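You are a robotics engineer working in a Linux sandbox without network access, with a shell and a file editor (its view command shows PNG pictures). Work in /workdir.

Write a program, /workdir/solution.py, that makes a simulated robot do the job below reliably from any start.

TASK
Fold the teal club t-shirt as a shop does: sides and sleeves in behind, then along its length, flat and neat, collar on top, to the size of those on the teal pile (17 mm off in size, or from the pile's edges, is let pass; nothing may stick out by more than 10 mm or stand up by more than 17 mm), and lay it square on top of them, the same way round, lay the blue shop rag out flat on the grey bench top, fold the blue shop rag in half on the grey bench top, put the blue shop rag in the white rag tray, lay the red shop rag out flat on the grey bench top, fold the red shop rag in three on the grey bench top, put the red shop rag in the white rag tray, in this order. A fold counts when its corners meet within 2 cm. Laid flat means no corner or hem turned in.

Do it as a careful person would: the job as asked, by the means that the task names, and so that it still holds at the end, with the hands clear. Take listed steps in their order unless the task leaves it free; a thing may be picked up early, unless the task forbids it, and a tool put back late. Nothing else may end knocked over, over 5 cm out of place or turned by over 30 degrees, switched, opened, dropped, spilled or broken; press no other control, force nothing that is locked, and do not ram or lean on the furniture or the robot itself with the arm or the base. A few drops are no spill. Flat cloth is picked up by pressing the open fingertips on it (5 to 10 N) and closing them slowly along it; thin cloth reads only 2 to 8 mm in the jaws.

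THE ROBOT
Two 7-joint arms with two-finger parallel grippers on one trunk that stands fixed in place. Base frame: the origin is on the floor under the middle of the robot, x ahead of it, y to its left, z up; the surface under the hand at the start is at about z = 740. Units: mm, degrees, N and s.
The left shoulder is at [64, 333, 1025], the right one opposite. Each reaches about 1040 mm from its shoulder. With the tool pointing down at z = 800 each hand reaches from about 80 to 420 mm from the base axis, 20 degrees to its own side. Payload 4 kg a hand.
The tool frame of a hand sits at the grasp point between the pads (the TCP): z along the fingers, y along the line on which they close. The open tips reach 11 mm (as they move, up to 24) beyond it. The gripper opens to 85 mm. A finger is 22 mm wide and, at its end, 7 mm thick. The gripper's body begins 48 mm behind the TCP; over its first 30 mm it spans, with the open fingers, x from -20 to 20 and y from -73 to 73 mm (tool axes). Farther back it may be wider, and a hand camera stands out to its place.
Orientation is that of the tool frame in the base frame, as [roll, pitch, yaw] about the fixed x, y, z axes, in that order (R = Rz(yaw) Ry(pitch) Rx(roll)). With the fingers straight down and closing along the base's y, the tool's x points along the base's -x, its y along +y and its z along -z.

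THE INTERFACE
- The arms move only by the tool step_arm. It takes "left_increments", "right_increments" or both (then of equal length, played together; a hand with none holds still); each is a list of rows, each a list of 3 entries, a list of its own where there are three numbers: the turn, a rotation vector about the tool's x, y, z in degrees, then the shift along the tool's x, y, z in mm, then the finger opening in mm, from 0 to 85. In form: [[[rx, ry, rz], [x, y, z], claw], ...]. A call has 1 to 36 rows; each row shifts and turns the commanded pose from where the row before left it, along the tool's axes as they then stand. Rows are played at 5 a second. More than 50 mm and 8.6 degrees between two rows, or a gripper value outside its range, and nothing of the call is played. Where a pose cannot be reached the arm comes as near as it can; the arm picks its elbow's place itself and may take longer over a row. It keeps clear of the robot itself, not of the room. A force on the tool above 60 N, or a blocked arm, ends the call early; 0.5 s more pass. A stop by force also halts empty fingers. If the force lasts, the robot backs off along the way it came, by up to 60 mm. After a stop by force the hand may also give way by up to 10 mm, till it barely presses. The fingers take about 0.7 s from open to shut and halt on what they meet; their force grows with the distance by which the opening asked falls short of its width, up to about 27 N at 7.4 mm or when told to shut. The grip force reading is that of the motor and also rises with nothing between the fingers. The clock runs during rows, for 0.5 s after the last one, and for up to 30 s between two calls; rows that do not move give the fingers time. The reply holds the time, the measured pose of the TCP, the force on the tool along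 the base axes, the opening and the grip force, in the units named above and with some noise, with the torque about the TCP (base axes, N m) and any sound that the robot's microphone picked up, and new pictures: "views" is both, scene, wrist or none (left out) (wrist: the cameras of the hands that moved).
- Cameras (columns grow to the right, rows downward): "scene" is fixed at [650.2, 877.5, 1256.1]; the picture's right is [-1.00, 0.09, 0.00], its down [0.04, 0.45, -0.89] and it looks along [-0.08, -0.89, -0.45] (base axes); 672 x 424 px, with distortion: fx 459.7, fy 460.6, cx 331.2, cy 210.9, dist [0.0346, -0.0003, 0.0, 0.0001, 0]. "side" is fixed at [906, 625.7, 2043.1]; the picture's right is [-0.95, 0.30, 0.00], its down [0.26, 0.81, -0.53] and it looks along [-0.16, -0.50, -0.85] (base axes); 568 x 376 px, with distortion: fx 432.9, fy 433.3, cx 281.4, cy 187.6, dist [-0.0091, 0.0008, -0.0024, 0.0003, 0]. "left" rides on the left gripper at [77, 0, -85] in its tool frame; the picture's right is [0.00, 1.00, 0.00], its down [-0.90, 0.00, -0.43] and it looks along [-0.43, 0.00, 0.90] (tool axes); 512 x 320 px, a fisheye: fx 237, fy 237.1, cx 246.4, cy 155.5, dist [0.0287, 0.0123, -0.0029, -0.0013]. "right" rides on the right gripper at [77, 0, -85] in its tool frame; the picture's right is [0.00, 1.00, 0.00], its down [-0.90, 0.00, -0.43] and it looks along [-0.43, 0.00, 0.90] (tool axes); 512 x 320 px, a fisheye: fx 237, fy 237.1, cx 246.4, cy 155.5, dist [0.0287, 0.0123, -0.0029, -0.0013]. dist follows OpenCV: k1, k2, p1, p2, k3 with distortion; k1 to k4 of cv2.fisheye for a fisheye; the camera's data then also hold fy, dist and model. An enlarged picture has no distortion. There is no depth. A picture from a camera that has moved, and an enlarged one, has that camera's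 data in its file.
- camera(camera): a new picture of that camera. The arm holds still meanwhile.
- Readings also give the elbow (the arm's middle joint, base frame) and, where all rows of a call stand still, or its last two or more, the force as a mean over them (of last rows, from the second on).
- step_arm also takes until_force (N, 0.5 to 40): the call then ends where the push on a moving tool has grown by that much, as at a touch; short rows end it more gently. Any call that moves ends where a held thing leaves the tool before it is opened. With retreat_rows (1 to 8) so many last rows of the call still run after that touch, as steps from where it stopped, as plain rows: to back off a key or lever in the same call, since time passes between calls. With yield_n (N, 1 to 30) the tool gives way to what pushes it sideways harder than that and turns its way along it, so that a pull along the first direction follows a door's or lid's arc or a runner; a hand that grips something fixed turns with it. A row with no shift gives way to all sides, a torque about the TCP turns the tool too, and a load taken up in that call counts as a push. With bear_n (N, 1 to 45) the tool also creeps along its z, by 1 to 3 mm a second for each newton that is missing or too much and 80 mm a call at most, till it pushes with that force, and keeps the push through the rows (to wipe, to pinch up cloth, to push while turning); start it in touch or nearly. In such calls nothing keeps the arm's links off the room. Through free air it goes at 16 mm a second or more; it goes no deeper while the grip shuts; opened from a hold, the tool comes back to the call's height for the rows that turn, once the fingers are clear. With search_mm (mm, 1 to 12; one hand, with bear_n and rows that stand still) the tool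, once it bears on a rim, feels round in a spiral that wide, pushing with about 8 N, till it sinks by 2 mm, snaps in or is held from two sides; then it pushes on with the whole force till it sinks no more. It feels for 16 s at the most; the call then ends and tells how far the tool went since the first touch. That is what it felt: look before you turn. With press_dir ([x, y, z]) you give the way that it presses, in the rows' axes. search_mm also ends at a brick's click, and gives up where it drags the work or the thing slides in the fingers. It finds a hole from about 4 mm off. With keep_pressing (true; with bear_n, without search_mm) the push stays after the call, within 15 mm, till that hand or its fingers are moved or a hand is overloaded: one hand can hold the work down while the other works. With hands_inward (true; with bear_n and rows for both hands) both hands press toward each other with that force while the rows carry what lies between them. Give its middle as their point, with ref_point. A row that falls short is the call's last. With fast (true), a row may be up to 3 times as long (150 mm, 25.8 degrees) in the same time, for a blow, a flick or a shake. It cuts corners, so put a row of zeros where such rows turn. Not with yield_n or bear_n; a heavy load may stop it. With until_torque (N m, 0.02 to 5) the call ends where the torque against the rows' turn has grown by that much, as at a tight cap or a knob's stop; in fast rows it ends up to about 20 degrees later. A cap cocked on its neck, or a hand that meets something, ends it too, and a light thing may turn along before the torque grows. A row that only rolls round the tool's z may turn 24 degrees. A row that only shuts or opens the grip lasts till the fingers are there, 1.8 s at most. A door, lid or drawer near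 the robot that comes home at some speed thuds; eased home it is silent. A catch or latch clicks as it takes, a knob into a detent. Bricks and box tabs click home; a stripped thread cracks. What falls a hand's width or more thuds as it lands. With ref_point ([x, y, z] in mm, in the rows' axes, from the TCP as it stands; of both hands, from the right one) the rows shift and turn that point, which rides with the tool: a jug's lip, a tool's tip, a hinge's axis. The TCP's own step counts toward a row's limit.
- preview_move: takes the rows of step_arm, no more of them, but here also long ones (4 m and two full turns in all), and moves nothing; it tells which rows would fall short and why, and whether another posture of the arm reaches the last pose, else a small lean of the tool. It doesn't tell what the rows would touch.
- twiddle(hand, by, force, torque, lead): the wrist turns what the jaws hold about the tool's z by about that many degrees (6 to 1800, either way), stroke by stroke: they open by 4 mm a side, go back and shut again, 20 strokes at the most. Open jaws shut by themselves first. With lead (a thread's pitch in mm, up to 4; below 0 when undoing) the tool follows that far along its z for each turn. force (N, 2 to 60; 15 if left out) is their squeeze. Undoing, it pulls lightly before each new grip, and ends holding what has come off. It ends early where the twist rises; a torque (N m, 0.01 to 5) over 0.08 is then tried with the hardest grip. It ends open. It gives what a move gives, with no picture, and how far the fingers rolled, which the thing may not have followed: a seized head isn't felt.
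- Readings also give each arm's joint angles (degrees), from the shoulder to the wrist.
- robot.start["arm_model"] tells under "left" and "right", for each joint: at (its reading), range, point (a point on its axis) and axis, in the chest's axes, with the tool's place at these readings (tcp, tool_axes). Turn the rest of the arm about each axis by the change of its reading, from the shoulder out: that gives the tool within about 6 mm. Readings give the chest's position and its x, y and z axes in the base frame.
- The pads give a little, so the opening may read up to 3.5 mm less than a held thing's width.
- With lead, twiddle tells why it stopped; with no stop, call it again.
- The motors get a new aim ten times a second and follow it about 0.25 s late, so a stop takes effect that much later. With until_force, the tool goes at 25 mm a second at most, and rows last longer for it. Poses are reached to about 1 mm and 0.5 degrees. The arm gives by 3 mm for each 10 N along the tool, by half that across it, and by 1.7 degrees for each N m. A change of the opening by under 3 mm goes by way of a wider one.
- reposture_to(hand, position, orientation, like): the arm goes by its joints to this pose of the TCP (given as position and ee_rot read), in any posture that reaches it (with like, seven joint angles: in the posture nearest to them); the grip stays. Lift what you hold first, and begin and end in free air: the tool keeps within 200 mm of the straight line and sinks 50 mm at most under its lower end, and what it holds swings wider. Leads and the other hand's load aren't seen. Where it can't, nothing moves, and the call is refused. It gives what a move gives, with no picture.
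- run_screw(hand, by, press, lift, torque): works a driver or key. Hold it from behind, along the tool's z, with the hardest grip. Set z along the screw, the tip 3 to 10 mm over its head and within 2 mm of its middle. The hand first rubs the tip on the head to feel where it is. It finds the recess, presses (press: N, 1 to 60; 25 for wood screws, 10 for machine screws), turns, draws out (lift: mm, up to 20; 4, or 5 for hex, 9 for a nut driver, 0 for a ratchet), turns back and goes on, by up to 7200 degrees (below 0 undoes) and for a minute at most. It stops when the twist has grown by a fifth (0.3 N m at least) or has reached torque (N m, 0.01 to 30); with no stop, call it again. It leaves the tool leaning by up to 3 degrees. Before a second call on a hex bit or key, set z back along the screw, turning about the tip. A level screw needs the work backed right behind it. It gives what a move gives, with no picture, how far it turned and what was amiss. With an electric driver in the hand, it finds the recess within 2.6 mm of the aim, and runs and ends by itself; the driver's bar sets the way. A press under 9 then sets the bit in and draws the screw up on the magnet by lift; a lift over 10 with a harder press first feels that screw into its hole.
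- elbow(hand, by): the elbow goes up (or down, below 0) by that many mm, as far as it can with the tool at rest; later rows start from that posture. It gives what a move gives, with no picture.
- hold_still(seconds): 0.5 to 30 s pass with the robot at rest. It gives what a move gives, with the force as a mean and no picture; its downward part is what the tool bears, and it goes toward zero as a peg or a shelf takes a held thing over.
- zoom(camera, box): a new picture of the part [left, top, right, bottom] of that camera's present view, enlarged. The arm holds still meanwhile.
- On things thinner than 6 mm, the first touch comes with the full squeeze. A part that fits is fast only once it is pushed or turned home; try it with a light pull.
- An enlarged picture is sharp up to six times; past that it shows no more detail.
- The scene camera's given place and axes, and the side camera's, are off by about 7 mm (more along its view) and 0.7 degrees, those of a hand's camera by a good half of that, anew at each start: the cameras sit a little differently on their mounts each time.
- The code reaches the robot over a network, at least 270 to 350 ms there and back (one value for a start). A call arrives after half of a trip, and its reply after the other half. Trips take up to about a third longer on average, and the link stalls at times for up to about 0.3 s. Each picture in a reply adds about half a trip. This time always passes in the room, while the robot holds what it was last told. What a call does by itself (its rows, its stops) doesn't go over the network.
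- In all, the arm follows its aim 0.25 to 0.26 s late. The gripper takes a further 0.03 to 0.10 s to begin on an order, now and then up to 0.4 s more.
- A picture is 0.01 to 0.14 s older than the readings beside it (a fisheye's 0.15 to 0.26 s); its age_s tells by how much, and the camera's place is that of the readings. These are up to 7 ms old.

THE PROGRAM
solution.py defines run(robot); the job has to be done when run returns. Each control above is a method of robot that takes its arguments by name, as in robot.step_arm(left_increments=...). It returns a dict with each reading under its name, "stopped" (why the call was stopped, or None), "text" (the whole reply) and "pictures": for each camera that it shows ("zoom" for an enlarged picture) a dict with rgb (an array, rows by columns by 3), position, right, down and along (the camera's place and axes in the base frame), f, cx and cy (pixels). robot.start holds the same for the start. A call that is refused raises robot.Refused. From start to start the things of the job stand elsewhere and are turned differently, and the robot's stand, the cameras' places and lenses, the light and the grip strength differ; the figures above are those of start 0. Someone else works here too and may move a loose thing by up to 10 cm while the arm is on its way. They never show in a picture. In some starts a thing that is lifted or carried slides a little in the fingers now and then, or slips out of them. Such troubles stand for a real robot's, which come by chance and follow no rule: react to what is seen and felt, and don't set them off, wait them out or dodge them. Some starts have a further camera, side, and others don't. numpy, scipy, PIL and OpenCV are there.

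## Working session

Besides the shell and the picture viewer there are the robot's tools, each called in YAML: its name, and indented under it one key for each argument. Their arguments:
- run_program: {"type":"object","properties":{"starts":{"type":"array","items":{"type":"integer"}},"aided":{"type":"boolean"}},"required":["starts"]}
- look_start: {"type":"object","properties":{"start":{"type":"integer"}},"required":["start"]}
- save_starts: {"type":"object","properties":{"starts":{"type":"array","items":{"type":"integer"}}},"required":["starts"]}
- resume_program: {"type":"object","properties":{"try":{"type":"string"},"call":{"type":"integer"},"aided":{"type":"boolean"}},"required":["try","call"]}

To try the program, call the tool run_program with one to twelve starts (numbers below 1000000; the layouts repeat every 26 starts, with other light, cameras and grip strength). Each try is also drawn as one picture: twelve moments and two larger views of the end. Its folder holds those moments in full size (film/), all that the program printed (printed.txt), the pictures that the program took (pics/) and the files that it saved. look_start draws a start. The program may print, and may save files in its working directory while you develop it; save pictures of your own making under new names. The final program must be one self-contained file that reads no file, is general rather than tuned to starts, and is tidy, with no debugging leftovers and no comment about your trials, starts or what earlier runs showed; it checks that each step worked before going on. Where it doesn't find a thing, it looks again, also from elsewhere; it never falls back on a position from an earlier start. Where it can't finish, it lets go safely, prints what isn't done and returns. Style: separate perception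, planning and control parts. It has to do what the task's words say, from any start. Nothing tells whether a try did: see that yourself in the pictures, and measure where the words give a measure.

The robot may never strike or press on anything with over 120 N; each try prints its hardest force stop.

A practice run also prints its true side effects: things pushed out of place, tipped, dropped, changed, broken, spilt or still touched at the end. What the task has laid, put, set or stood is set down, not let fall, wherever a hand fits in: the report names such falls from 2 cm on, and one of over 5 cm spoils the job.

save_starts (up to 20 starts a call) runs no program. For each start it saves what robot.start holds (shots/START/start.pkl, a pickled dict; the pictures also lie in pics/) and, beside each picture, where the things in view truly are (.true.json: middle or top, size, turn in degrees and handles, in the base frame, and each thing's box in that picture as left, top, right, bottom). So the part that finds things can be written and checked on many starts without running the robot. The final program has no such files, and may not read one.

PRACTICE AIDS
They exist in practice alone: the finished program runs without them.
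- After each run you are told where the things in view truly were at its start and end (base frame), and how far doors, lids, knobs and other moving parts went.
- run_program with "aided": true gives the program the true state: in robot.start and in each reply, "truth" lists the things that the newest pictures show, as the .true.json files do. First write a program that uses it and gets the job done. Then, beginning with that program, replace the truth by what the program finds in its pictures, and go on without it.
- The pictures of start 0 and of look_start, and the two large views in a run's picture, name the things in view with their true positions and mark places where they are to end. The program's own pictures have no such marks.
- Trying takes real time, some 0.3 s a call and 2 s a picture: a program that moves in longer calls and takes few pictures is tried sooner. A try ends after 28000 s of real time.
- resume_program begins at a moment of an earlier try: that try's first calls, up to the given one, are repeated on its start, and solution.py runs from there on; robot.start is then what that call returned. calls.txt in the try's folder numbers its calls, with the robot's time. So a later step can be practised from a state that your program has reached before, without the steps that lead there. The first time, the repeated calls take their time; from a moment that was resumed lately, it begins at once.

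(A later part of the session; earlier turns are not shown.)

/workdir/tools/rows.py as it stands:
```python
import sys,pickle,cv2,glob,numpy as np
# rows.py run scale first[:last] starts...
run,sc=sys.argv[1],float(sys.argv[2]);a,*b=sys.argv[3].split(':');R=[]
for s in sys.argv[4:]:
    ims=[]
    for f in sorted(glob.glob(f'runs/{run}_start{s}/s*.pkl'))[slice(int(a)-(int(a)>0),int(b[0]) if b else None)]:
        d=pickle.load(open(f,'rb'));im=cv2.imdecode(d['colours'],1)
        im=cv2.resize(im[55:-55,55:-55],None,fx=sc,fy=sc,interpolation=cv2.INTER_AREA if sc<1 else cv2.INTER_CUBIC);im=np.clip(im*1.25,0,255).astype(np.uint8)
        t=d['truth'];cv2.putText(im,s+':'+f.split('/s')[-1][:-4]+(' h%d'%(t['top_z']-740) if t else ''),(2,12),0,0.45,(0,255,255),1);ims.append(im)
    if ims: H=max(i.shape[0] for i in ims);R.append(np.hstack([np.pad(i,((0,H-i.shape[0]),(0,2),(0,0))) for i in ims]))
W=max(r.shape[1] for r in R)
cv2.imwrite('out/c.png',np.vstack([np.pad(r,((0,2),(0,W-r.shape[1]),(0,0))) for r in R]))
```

View /workdir/out/m.png

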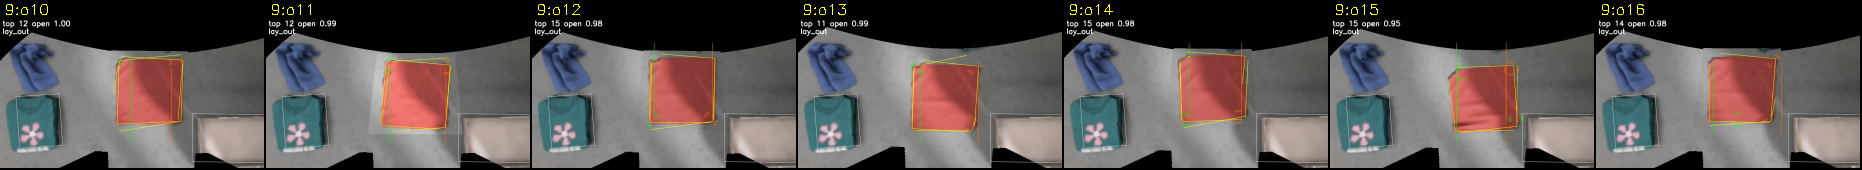

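```bash
cd /workdir; ls runs | sed 's/_start.*//' | sort | uniq -c | tr '\n' ' '; for s in 0 1 2 5 8 16; do echo "== $s"; grep -v '^  #' runs/011_start$s/log.txt | grep -E "LOOK|CREASE|BOX|PLAN fold|PLAN trans|TROUBLE|OLD" | tail -12 | cut -c1-230; done; grep -n "^V=" -A3 old/src011/z_dev.py | cut -c1-400; grep -n "class Grip" -A14 old/src011/g_plan.py
```

```text
      1 003       1 004       3 005       8 006       4 007      12 008      12 009       4 010      12 011       1 012       1 013       1 014       1 015       1 016       1 017       1 018      12 019      12 020      12 021 == 0
PLAN fold #66 r [ 626. -206.] [182.  -0.  -0.] -> [614.  71.] [182.   0.   0.] l [ 343. -134.] [182.  -0.  -0.] -> [339. -25.] [182.   0.   0.]
LOOK 8 teal t 230.1 area 105606 views 2 [[323.0, 9.0, 757.0], [308.0, 168.0, 751.0], [631.0, 284.0, 747.0], [640.0, 92.0, 763.0]] [738.0, 52.0, 742.0] open 0.71 top 765.0
CREASE [72. 73. 72. 72. 75. 76. 76. 76. 77. 75. 73. 71.]
PLAN fold #80 l [596. 270.] [183.  -0.  -0.] -> [608.  39.] [183.   0.   0.] r [324. 173.] [183.  -0.  -0.] -> [327. 108.] [183.   0.   0.]
LOOK 9 teal t 265.9 area 73776 views 2 [[323.0, 4.0, 758.0], [311.0, 83.0, 763.0], [625.0, 11.0, 773.0], [640.0, 62.0, 757.0]] [739.0, 38.0, 742.0] open 0.49 top 774.0
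BOX [528.3  27.4] 3.0 [424.8 176.9]
PLAN fold #94 l [307.  88.] [273.   0.  -0.] -> [702. 109.] [273.   0.   0.] r [342. -54.] [93. -0.  0.] -> [683. -37.] [93.  0.  0.]
LOOK 10 teal t 298.7 area 38750 views 2 [[724.0, 24.0, 775.0], [742.0, 102.0, 752.0], [648.0, 10.0, 760.0], [652.0, 67.0, 756.0]] [748.0, 37.0, 742.0] open 0.27 top 800.0
BOX [639.2  37.8] -177.1 [211.4 181.9]
PLAN transfer #107 l [533.  33.] [273.   0.  -0.] -> [285. 415.] [102.  -3.  -1.]
LOOK 11 teal t 341.2 area 39693 views 2 [[423.0, 479.0, 786.0], [413.0, 380.0, 797.0], [399.0, 475.0, 806.0], [427.0, 410.0, 789.0]] [462.0, 457.0, 783.0] open 0.26 top 833.0
BOX [364.5 429. ] 14.1 [226.  178.2] [370.3 434.1] 12.380756378173828
== 1
PLAN fold #56 l [530. 274.] [151.  -0.   0.] -> [424.  84.] [151.   0.   0.] r [749.  93.] [176.  30.  -2.] -> [692.  -7.] [176.   3.   1.]
LOOK 7 teal t 201.1 area 101451 views 3 [[686.0, -21.0, 769.0], [600.0, -208.0, 748.0], [289.0, -100.0, 743.0], [387.0, 94.0, 756.0]] [309.0, 136.0, 742.0] open 0.68 top 772.0
CREASE [72.  71.  68.  67.  66.  64.  60.4 57.4 55.7 53.8 49.2 41.8]
PLAN fold #68 l [ 315. -111.] [146.  -0.   0.] -> [432.  62.] [146.   0.   0.] r [ 587. -198.] [146.  -0.   0.] -> [ 614. -158.] [146.   0.   0.]
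LOOK 8 teal t 230.8 area 76635 views 2 [[693.0, -18.0, 771.0], [626.0, -158.0, 749.0], [425.0, 87.0, 781.0], [402.0, 112.0, 755.0]] [324.0, 150.0, 742.0] open 0.52 top 781.0
BOX [502.3  31.1] 145.1 [427.8 183.6]
PLAN fold #78 r [ 639. -152.] [235.  -0.  -0.] -> [319.  71.] [235.   0.   0.] l [715. -29.] [265.  -1. -15.] -> [408. 184.] [265.   0. -25.]
LOOK 9 teal t 263.3 area 41212 views 2 [[405.0, 174.0, 750.0], [281.0, 97.0, 757.0], [410.0, 102.0, 776.0], [395.0, 117.0, 753.0]] [318.0, 155.0, 743.0] open 0.29 top 786.0
BOX [407.   92.5] -37.9 [217.1 193.4]
PLAN transfer #91 l [530.  75.] [232.  -0.  -0.] -> [428. 585.] [277.   0.   0.] r [448. -18.] [232.  18.  24.] -> [437. 461.] [277.   4.  33.]
LOOK 10 teal t 304.1 area 45202 views 2 [[542.0, 573.0, 790.0], [551.0, 471.0, 788.0], [509.0, 539.0, 786.0], [534.0, 536.0, 793.0]] [614.0, 529.0, 783.0] open 0.3 top 818.0
BOX [492.1 533.1] 4.3 [237.3 192.7] [504.8 532.5] 7.352379798889161
== 2
PLAN fold #65 r [ 617. -169.] [182.  -0.  -0.] -> [607.  88.] [182.  16. -19.] l [ 336. -106.] [182.  -0.  -0.] -> [331.   3.] [182.   1. -30.]
LOOK 8 teal t 233.0 area 106104 views 3 [[324.0, 35.0, 757.0], [304.0, 211.0, 752.0], [627.0, 317.0, 752.0], [628.0, 119.0, 766.0]] [729.0, 81.0, 742.0] open 0.71 top 772.0
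CREASE [72.  68.  63.2 62.7 63.  65.  66.  66.  68.  70.  68.  67. ]
PLAN fold #77 l [596. 307.] [183.  -0.  -0.] -> [607.  71.] [183.  -1.  30.] r [320. 218.] [183.  -0.  -0.] -> [324. 133.] [183.  -1.  30.]
LOOK 9 teal t 257.3 area 79083 views 2 [[321.0, 16.0, 757.0], [307.0, 90.0, 755.0], [626.0, 40.0, 774.0], [627.0, 83.0, 759.0]] [729.0, 55.0, 742.0] open 0.52 top 774.0
BOX [516.7  56.7] 1.0 [422.9 186.7]
PLAN fold #87 l [299. 125.] [271.   0.  -0.] -> [688. 132.] [271. -10.  -7.] r [307. -19.] [91. -0.  0.] -> [686. -12.] [91. -6. 12.]
LOOK 10 teal t 291.7 area 40390 views 2 [[715.0, 26.0, 744.0], [721.0, 99.0, 753.0], [634.0, 38.0, 765.0], [623.0, 85.0, 757.0]] [726.0, 60.0, 742.0] open 0.28 top 775.0
BOX [617.4  56.2] -176.1 [209.  193.4]
PLAN transfer #100 l [513.  49.] [94. -2. 30.] -> [290. 501.] [258.   8.   0.]
LOOK 11 teal t 334.8 area 38243 views 2 [[477.0, 562.0, 792.0], [453.0, 515.0, 785.0], [425.0, 556.0, 805.0], [417.0, 518.0, 799.0]] [485.0, 503.0, 797.0] open 0.2 top 847.0
BOX [377.8 494.3] -6.4 [204.5 195.5] [373.  483.6] -11.749977111816406
== 5
PLAN fold #67 r [328. 218.] [196.  -0.  -0.] -> [396. -15.] [196.   0.   0.] l [600. 232.] [196.  -0.  -0.] -> [633. 120.] [196.   0.   0.]
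LOOK 8 teal t 234.9 area 107653 views 2 [[657.0, 83.0, 759.0], [700.0, -86.0, 752.0], [411.0, -257.0, 750.0], [367.0, -23.0, 766.0]] [263.0, -52.0, 742.0] open 0.71 top 772.0
CREASE [67.  62.7 61.8 61.9 62.7 63.  64.  65.  65.  65.  64.  62.3]
PLAN fold #77 r [ 457. -224.] [196.  -0.  -0.] -> [395. -15.] [196.   0.   0.] l [694. -92.] [196.  14.   4.] -> [666.   3.] [196.   0.   0.]
LOOK 9 teal t 263.6 area 76075 views 2 [[656.0, 96.0, 759.0], [664.0, 33.0, 751.0], [391.0, -21.0, 783.0], [357.0, 8.0, 759.0]] [257.0, -32.0, 742.0] open 0.51 top 789.0
BOX [460.5  22.2] -165.8 [425.9 177.9]
PLAN fold #87 r [686.   5.] [104.  -0.   0.] -> [306. -91.] [104.   0.   0.] l [652. 145.] [284.   0.  -0.] -> [269.  48.] [284.   0.   0.]
LOOK 10 teal t 295.8 area 37193 views 2 [[245.0, -17.0, 745.0], [264.0, -68.0, 746.0], [356.0, -34.0, 771.0], [342.0, 3.0, 757.0]] [245.0, -36.0, 742.0] open 0.26 top 780.0
BOX [347.   -6.8] 16.1 [209.2 177.1]
PLAN transfer #100 l [447.  22.] [106.  -0.   0.] -> [323. 403.] [85.  0.  0.]
LOOK 11 teal t 337.9 area 41955 views 2 [[479.0, 424.0, 786.0], [479.0, 309.0, 784.0], [537.0, 347.0, 775.0], [415.0, 387.0, 795.0]] [496.0, 383.0, 783.0] open 0.28 top 826.0
BOX [409.5 386. ] -4.6 [231.8 197.3] [411.3 395.6] -4.647964477539063
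== 8
PLAN fold #65 r [ 541. -108.] [164.  -0.   0.] -> [611. 133.] [164.   2.   2.] l [292.  36.] [164.  -0.   0.] -> [324. 144.] [164.   0.   0.]
LOOK 8 teal t 243.1 area 109225 views 3 [[323.0, 185.0, 755.0], [356.0, 351.0, 742.0], [666.0, 310.0, 741.0], [638.0, 159.0, 759.0]] [731.0, 99.0, 742.0] open 0.72 top 765.0
CREASE [70. 71. 72. 71. 72. 74. 75. 77. 78. 78. 74. 76.]
PLAN fold #77 r [662. 337.] [190.  44.   8.] -> [605. 122.] [190.   0.   0.] l [375. 347.] [140.  12. -10.] -> [351. 254.] [140.   0.   0.]
LOOK 9 teal t 271.6 area 73884 views 2 [[318.0, 180.0, 755.0], [324.0, 242.0, 758.0], [595.0, 128.0, 761.0], [624.0, 138.0, 758.0]] [716.0, 85.0, 742.0] open 0.5 top 783.0
BOX [510.8 133.6] -18.1 [421.1 174.5]
PLAN fold #87 l [328. 269.] [252.  -0.  -0.] -> [698. 148.] [252.   0.   0.] r [288. 131.] [252.   5.  14.] -> [648.  13.] [252.   0.  25.]
LOOK 10 teal t 303.1 area 37278 views 2 [[703.0, 52.0, 753.0], [734.0, 106.0, 747.0], [608.0, 130.0, 756.0], [629.0, 144.0, 756.0]] [715.0, 87.0, 742.0] open 0.26 top 779.0
BOX [615.8 105.8] 161.8 [209.  180.3]
PLAN transfer #100 l [516. 139.] [252.  -0.  -0.] -> [381. 477.] [90.  0.  0.]
LOOK 11 teal t 346.4 area 38226 views 3 [[576.0, 579.0, 781.0], [535.0, 411.0, 783.0], [528.0, 431.0, 798.0], [526.0, 428.0, 809.0]] [549.0, 464.0, 786.0] open 0.25 top 838.0
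BOX [479.4 480.6] 4.5 [209.7 182. ] [466.6 476.3] -0.45471954345703125
== 16
LOOK 1 blue t 29.5 area 21701 views 2 [[682.0, 425.0, 744.0], [665.0, 538.0, 741.0], [531.0, 529.0, 785.0], [605.0, 402.0, 753.0]] None open 0.27 top 811.0
LOOK 2 blue t 57.8 area 28614 views 2 [[800.0, 524.0, 745.0], [852.0, 714.0, 741.0], [724.0, 576.0, 741.0], [859.0, 483.0, 746.0]] None open 0.38 top 790.0
LOOK 3 teal t 62.9 area 30345 views 2 [[451.0, 243.0, 741.0], [459.0, 171.0, 741.0], [356.0, 116.0, 741.0], [533.0, 218.0, 741.0]] [432.0, 81.0, 745.0] open 0.21 top 851.0
LOOK 4 teal t 91.6 area 67425 views 2 [[696.0, 65.0, 742.0], [499.0, -163.0, 746.0], [633.0, -159.0, 752.0], [602.0, 304.0, 752.0]] [540.0, 54.0, 750.0] open 0.46 top 777.0
LOOK 5 teal t 130.5 area 117292 views 3 [[385.0, 169.0, 743.0], [398.0, -142.0, 750.0], [689.0, -201.0, 756.0], [703.0, 277.0, 752.0]] [633.0, 27.0, 746.0] open 0.79 top 769.0
LOOK 6 teal t 173.8 area 143751 views 4 [[769.0, 58.0, 749.0], [639.0, -205.0, 750.0], [301.0, -123.0, 749.0], [513.0, 286.0, 756.0]] [327.0, 114.0, 742.0] open 0.96 top 761.0
PLAN fold #56 l [548. 258.] [153.  -0.   0.] -> [436.  37.] [153.   0.   0.] r [765.  68.] [178.  30.  -1.] -> [717. -27.] [178.   3.   1.]
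LOOK 7 teal t 208.9 area 103995 views 3 [[678.0, -97.0, 751.0], [639.0, -217.0, 750.0], [302.0, -138.0, 749.0], [371.0, 20.0, 759.0]] [329.0, 99.0, 742.0] open 0.71 top 774.0
CREASE [72.  69.  69.  67.  68.  67.  67.  66.  64.  61.5 57.4 53.7]
5:V=dict(w=36,depth=28,inset=9,slip=4,lean=0,flean=0,tlean=0,low=3,tlow=4,wipe=30,rise=1,wrel=20,taut=1.5,slack=14,splay=0.5,drag1=140,drag2=70,drag3=8,U=165,closings=(0,45,-45),snap=False,
6- corner=14,tw=105,away=1,cuff=136,bulge=3,sfloor=2,hw=72,L=225,hbulge=6,hfloor=8,pw=(0,),G={},H={},P={},T={},W=185,far=False)
7-NAMES=dict(teal='teal club t-shirt',blue='blue shop rag',red='red shop rag')
8-LOG=open('log.txt','w');D=dict(n=0,k=0)
63:class Grip:
64-    """Where to pinch cloth: at a place on its outline, from which outward leads away from it."""
65-
66-    def __init__(self, edge, outward, closings=(0, 30, -30), floor=BENCH, opening=None, depth=None):
67-        self.edge, self.outward, self.floor = np.asarray(edge, float), unit(outward), floor
68-        self.closings, self.opening, self.depth = closings, opening or V['w'], depth or V['depth']
69-
70-    def spot(self, closing):
71-        """The middle of the fingers when they close at this angle to the outward direction."""
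72-        across = abs(math.cos(math.radians(closing)))
73-        return self.edge - self.outward * (across * (self.depth - self.opening / 2) + (1 - across) * V['inset'])
74-
75-    @property
76-    def held(self):
77-        """Where the cloth that will leave the shut fingers lies now."""
```

```bash
cd /workdir; python3 tools/rows.py 011 0.5 -6 0 1 2 5 8 16
```

```text
(no output)
```

View /workdir/out/c.png

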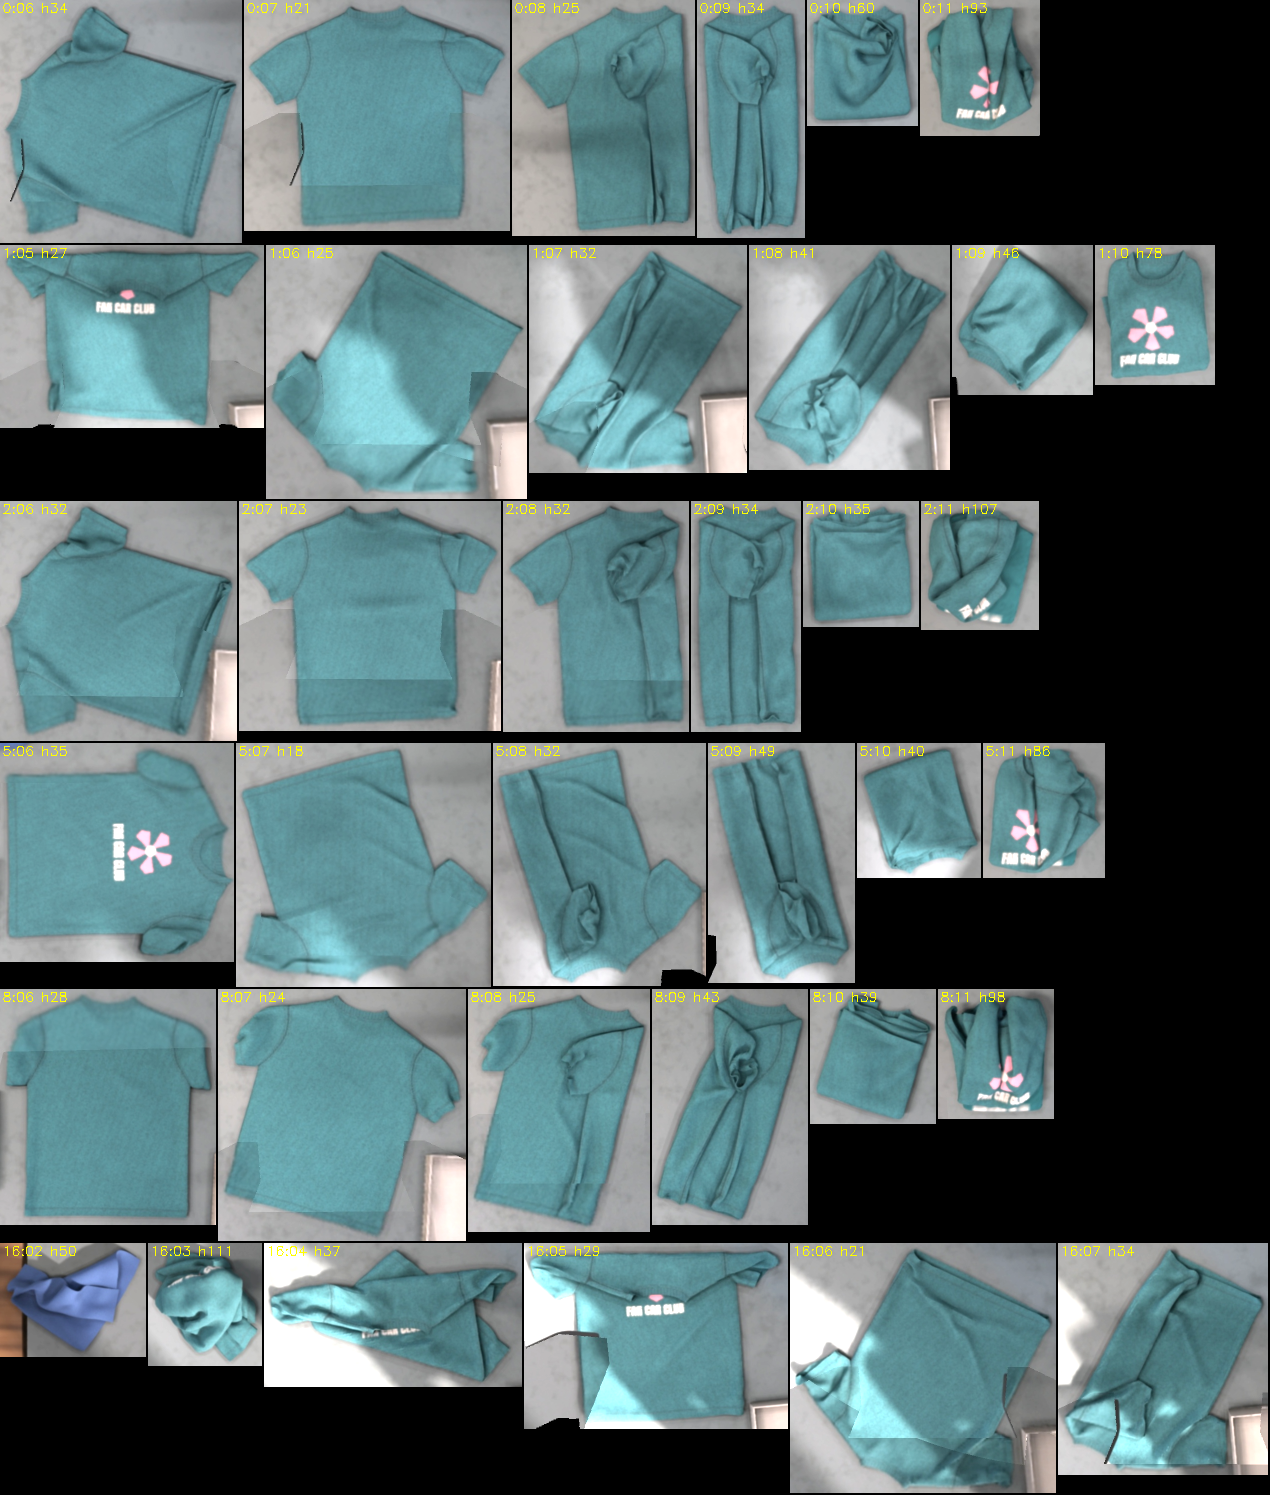

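```bash
cd /workdir; ls; ls src exp tools old; wc -l src/*.py; cat src/a_head.py src/b_kin.py
```

```text
exp
log.txt
old
out
pics
runs
shots
solution.py
src
start0
tools
exp:
e1.py
e10.py
e11.py
e12.py
e13.py
e14.py
e15.py
e16.py
e17.py
e18.py
e2.py
e3.py
e4.py
e5.py
e6.py
e7.py
e8.py
e9.py
rg.py

old:
base0.py
c_ctl.py
dev0.py
dev1.py
kin0.py
see0.py
src011
src018
src020

src:
a_head.py
b_kin.py
d_cam.py
dev_starts.py
e_see.py
f_fit.py
g_plan.py
h_ctl.py
i_eyes.py
j_moves.py
k_job.py
l_rags.py
z_dev.py

tools:
b.sh
crop.py
dd.py
grid.py
load.py
m.sh
mock.py
mont.py
overview.py
rows.py
shape.py
sheet.py
sum.sh
t_cal.py
t_col.py
t_corn.py
t_cs.py
t_cv.py
t_fit.py
t_flat.py
t_lay.py
t_map.py
t_pink.py
t_red.py
t_things.py
    55 src/a_head.py
   208 src/b_kin.py
   174 src/d_cam.py
     2 src/dev_starts.py
   158 src/e_see.py
   200 src/f_fit.py
   294 src/g_plan.py
   325 src/h_ctl.py
   129 src/i_eyes.py
   121 src/j_moves.py
    15 src/k_job.py
   153 src/l_rags.py
    93 src/z_dev.py
  1927 total
import contextlib
import copy
import itertools
import math
import time

import cv2
import numpy as np
from scipy import ndimage
from scipy.optimize import least_squares, minimize
from scipy.spatial.transform import Rotation

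HANDS = ("left", "right")
OTHER = {"left": "right", "right": "left"}
SIDE = {"left": 1.0, "right": -1.0}
BENCH = 740.0
TRAY_SIZE = (330.0, 200.0)
TRAY_RIM = BENCH + 28
PILE_SIZE = (217.0, 179.0)
PILE_TOP = BENCH + 40
CLOTHS = {"teal": "teal t-shirt", "blue": "blue rag", "red": "red rag"}


class Trouble(Exception):
    """A step could not be carried out."""


class NoWay(Trouble):
    """The arms cannot make a move; nothing was done."""


def unit(v):
    v = np.asarray(v, float)
    return v / max(np.linalg.norm(v), 1e-9)


def length(v):
    return float(np.linalg.norm(v))


def heading(v):
    return math.degrees(math.atan2(v[1], v[0]))


def direction(degrees):
    return np.array([math.cos(math.radians(degrees)), math.sin(math.radians(degrees))])


def left_of(v):
    return np.array([-v[1], v[0]])


def wrap(degrees, period=360.0):
    return (degrees + period / 2) % period - period / 2


# ======================================================================================
# Kinematics
# ======================================================================================
# A pose is [x, y, z, yaw, lean_x, lean_y]: the TCP's place, the turn about the fingers
# (not wrapped, so that it also tells which way round the wrist goes) and the angle by
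# which the fingers lean away from straight down, as a vector along the bench.

FINGERS_DOWN = np.diag([-1.0, 1.0, -1.0])
CAMERA_ON_TOOL = np.array([77.0, 0.0, -85.0])
CAMERA_AXES = np.array([[0.0, 1.0, 0.0], [-0.902, 0.0, -0.432], [-0.432, 0.0, 0.902]])
HAND_BALLS = np.array([(0, 0, -240), (0, 0, -170), (0, 0, -110), (0, 0, -65), CAMERA_ON_TOOL,
                       (0, 45, -55), (0, -45, -55), (0, 0, -15), (0, 0, 22)], float)
BALL_RADII = np.array([52, 52, 52, 65, 55, 50, 50, 55, 50, 48, 48, 42, 28, 22, 22, 26, 18], float)
ROW_TURN = 7.9


def turn_matrix(axis, radians):
    x, y, z = axis
    c, s = math.cos(radians), math.sin(radians)
    k = 1 - c
    return np.array([[c + x * x * k, x * y * k - z * s, x * z * k + y * s],
                     [y * x * k + z * s, c + y * y * k, y * z * k - x * s],
                     [z * x * k - y * s, z * y * k + x * s, c + z * z * k]])


def lean_matrix(lean):
    size = math.hypot(lean[0], lean[1])
    if size < 1e-6:
        return np.eye(3)
    return turn_matrix((lean[1] / size, -lean[0] / size, 0.0), math.radians(size))


def tool_axes(pose):
    return lean_matrix(pose[4:6]) @ turn_matrix((0, 0, 1), math.radians(pose[3])) @ FINGERS_DOWN


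def tool_at(place, yaw, lean=(0.0, 0.0), point=(0.0, 0.0, 0.0)):
    """The pose that puts a point of the tool at a place."""
    pose = np.array([*place, yaw, *lean], float)
    pose[:3] -= tool_axes(pose) @ point
    return pose


def shifted(pose, xy=(0.0, 0.0), up=0.0):
    return pose + (*xy, up, 0.0, 0.0, 0.0)


def turn_vector(matrix):
    axis = 0.5 * np.array([matrix[2, 1] - matrix[1, 2], matrix[0, 2] - matrix[2, 0],
                           matrix[1, 0] - matrix[0, 1]])
    sine = length(axis)
    return axis if sine < 1e-9 else axis * math.atan2(sine, (np.trace(matrix) - 1) / 2) / sine


def fingertips(opening=0.0):
    """The point between the fingertips; they swing on arcs, so it depends on the opening."""
    return np.array([0.0, 0.0, 24.0 - 57.0 + math.sqrt(57.0 ** 2 - (opening / 2 - 5.0) ** 2)])


class Arm:
    """The joints of one arm."""

    def __init__(self, model, chest):
        self.at = np.array(model["at"], float)
        self.low, self.high = np.array(model["range"], float).T
        self.points = np.array(model["point"], float) + chest
        self.axes = np.array([unit(a) for a in model["axis"]])
        self.tcp = np.array(model["tcp"], float) + chest
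        self.tool = Rotation.from_matrix(np.array(model["tool_axes"], float).T).as_matrix()
        self.shoulder = np.array([*self.points[0, :2], self.points[1, 2]])
        self.upper = length(self.points[3] - self.shoulder)
        self.fore = length(self.points[5] - self.points[3])
        self.hand = length(self.tcp - self.points[5])
        self.roll_sense = np.sign(self.axes[6] @ self.tool[:, 2])
        self.base_sense = np.sign(self.axes[0, 2])

    def forward(self, joints):
        """The tool's place and axes, and each joint's point and axis."""
        turn, shift = np.eye(3), np.zeros(3)
        points, axes = np.empty((7, 3)), np.empty((7, 3))
        for i in range(7):
            points[i] = turn @ self.points[i] + shift
            axes[i] = turn @ self.axes[i]
            turn = turn @ turn_matrix(self.axes[i], math.radians(joints[i] - self.at[i]))
            shift = points[i] - turn @ self.points[i]
        return turn @ self.tcp + shift, turn @ self.tool, points, axes

    def solve(self, joints, pose, rounds=8, like=None):
        """The nearest joint angles for a pose, or None. With like, they are drawn toward these."""
        goal = tool_axes(pose)
        joints = np.array(joints, float)
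        for done in range(rounds):
            tcp, tool, points, axes = self.forward(joints)
            miss = np.concatenate([(pose[:3] - tcp) / 1000, 0.3 * turn_vector(goal @ tool.T)])
            drawing = like is not None and done < rounds - 6
            if length(miss) < 7e-4 and not drawing:
                return joints
            lever = tcp - points
            swing = axes[:, [1, 2, 0]] * lever[:, [2, 0, 1]] - axes[:, [2, 0, 1]] * lever[:, [1, 2, 0]]
            jacobian = np.vstack([swing.T / 1000, 0.3 * axes.T])
            wish = 0.4 * np.radians(like - joints) if drawing else np.zeros(7)
            free = np.ones(7)
            for _ in range(3):
                used = jacobian * free
                step = wish * free + used.T @ np.linalg.solve(
                    used @ used.T + 2e-5 * np.eye(6), miss - used @ wish)
                stuck = ((joints >= self.high - 2) & (step > 0)) | ((joints <= self.low + 2) & (step < 0))
                if not stuck.any():
                    break
                free[stuck] = 0
            step = np.degrees(step)
            joints = np.clip(joints + step * min(1.0, 15 / max(np.abs(step).max(), 1e-9)),
                             self.low + 2, self.high - 2)
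        return None

    def upright(self, pose):
        """The arm's bearing and its three bends for a pose, with the elbow straight up."""
        fingers = tool_axes(pose)[:, 2]
        wrist = pose[:3] - self.hand * fingers - self.shoulder
        out, span = math.hypot(wrist[0], wrist[1]), length(wrist)
        reach = min(span, self.upper + self.fore - 1)
        at_shoulder = math.acos(np.clip((self.upper ** 2 + reach ** 2 - self.fore ** 2) / (2 * self.upper * reach), -1, 1))
        at_elbow = math.acos(np.clip((reach ** 2 - self.upper ** 2 - self.fore ** 2) / (2 * self.upper * self.fore), -1, 1))
        dip = math.atan2(out, wrist[2]) - at_shoulder
        forearm = np.array([*(math.sin(dip + at_elbow) * unit(wrist[:2])), math.cos(dip + at_elbow)])
        bend = math.acos(np.clip(forearm @ fingers, -1, 1))
        return heading(wrist), math.degrees(dip), math.degrees(at_elbow), math.degrees(bend), span

    def natural(self, pose, swivel=0.0):
        """Joint angles for a pose with the elbow up (or swung aside by about swivel), or None."""
        bearing, dip, elbow, bend, _ = self.upright(pose)
        roll = self.roll_sense * (180 + bearing - pose[3])
        like = np.array([self.base_sense * bearing + swivel / 2, max(dip, 10), swivel, elbow, -swivel / 2, bend, roll])
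        joints = self.solve(np.clip(like, self.low + 5, self.high - 5), pose, rounds=22, like=like)
        return joints if joints is not None and abs(joints[6] - roll) < 150 else None

    def at_ease(self, pose):
        """Whether a pose leaves the joints some play."""
        _, _, _, bend, span = self.upright(pose)
        return bend < 104 and 262 < span < self.upper + self.fore - 25

    def posed(self, place, yaw, lean=(0.0, 0.0), point=(0.0, 0.0, 0.0)):
        """The pose that puts a point of the tool at a place, leaning as nearly so as the arm allows."""
        outward = unit(np.asarray(place[:2]) - self.shoulder[:2])
        for more in sorted(range(-45, 91, 3), key=abs):
            pose = tool_at(place, yaw, np.add(lean, more * outward), point)
            if self.at_ease(pose):
                break
        return pose

    def mid_yaw(self, xy):
        """The yaw at which the last joint stands in the middle of its range."""
        return 180 + heading(np.asarray(xy[:2]) - self.shoulder[:2])

    def yaws(self, xy, yaw, period=180.0):
        """Of the yaws that are alike, those that the last joint allows; the easiest first."""
        middle = self.mid_yaw(xy)
        nearest = wrap(yaw - middle, period)
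        return [middle + off for off in (nearest, nearest - math.copysign(period, nearest)) if abs(off) < 160]

    def pose_of(self, place, angles, joints):
        axes = Rotation.from_euler("xyz", angles, degrees=True).as_matrix()
        fingers = axes[:, 2]
        lean = math.degrees(math.acos(np.clip(-fingers[2], -1, 1))) * unit(fingers[:2])
        yaw = heading((lean_matrix(lean).T @ axes @ FINGERS_DOWN)[:, 0])
        expected = self.mid_yaw(place - self.hand * fingers) - self.roll_sense * joints[6]
        return tool_at(place, expected + wrap(yaw - expected), lean)

    def balls(self, joints):
        """The centres of balls that cover the arm; the last one is at the fingertips."""
        tcp, tool, points, _ = self.forward(joints)
        upper = self.shoulder + np.outer((0.3, 0.55, 0.8), points[3] - self.shoulder)
        fore = points[3] + np.outer((0, 0.25, 0.5, 0.75, 1), points[5] - points[3])
        return np.vstack([upper, fore, tcp + HAND_BALLS @ tool.T])

    def trace(self, joints, poses):
        """The joint angles at the last of these poses and the balls at each; None if one is out of reach."""
        balls = []
        for pose in poses:
            joints = self.solve(joints, pose)
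            if joints is None or np.abs(joints[[0, 2]]).max() > 125:
                return None
            balls.append(self.balls(joints))
        return joints, np.array(balls)

    def sweep(self, first, last):
        """The balls on the way from one posture to another by the joints."""
        return np.array([self.balls(joints) for joints in np.linspace(first, last, 12)])


def in_step(starts, ways, pace):
    """Cuts the ways of one or both hands into rows that keep step with each other."""
    rows = {h: [] for h in ways}
    last = dict(starts)
    for i, step in enumerate(np.broadcast_to(pace, len(next(iter(ways.values()))))):
        changes = {h: ways[h][i] - last[h] for h in ways}
        count = max(math.ceil(max(length(c[:3]) / step, length(c[3:]) / ROW_TURN, 1) - 1e-6) for c in changes.values())
        for h in ways:
            rows[h] += [last[h] + changes[h] * k / count for k in range(1, count + 1)]
            last[h] = ways[h][i]
    return rows


def arms_apart(first, second):
    """The least gap between two arms along their rows of balls."""
    gaps = np.linalg.norm(first[..., :, None, :] - second[..., None, :, :], axis=-1)
    return (gaps - BALL_RADII[:, None] - BALL_RADII).min() - 14
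```

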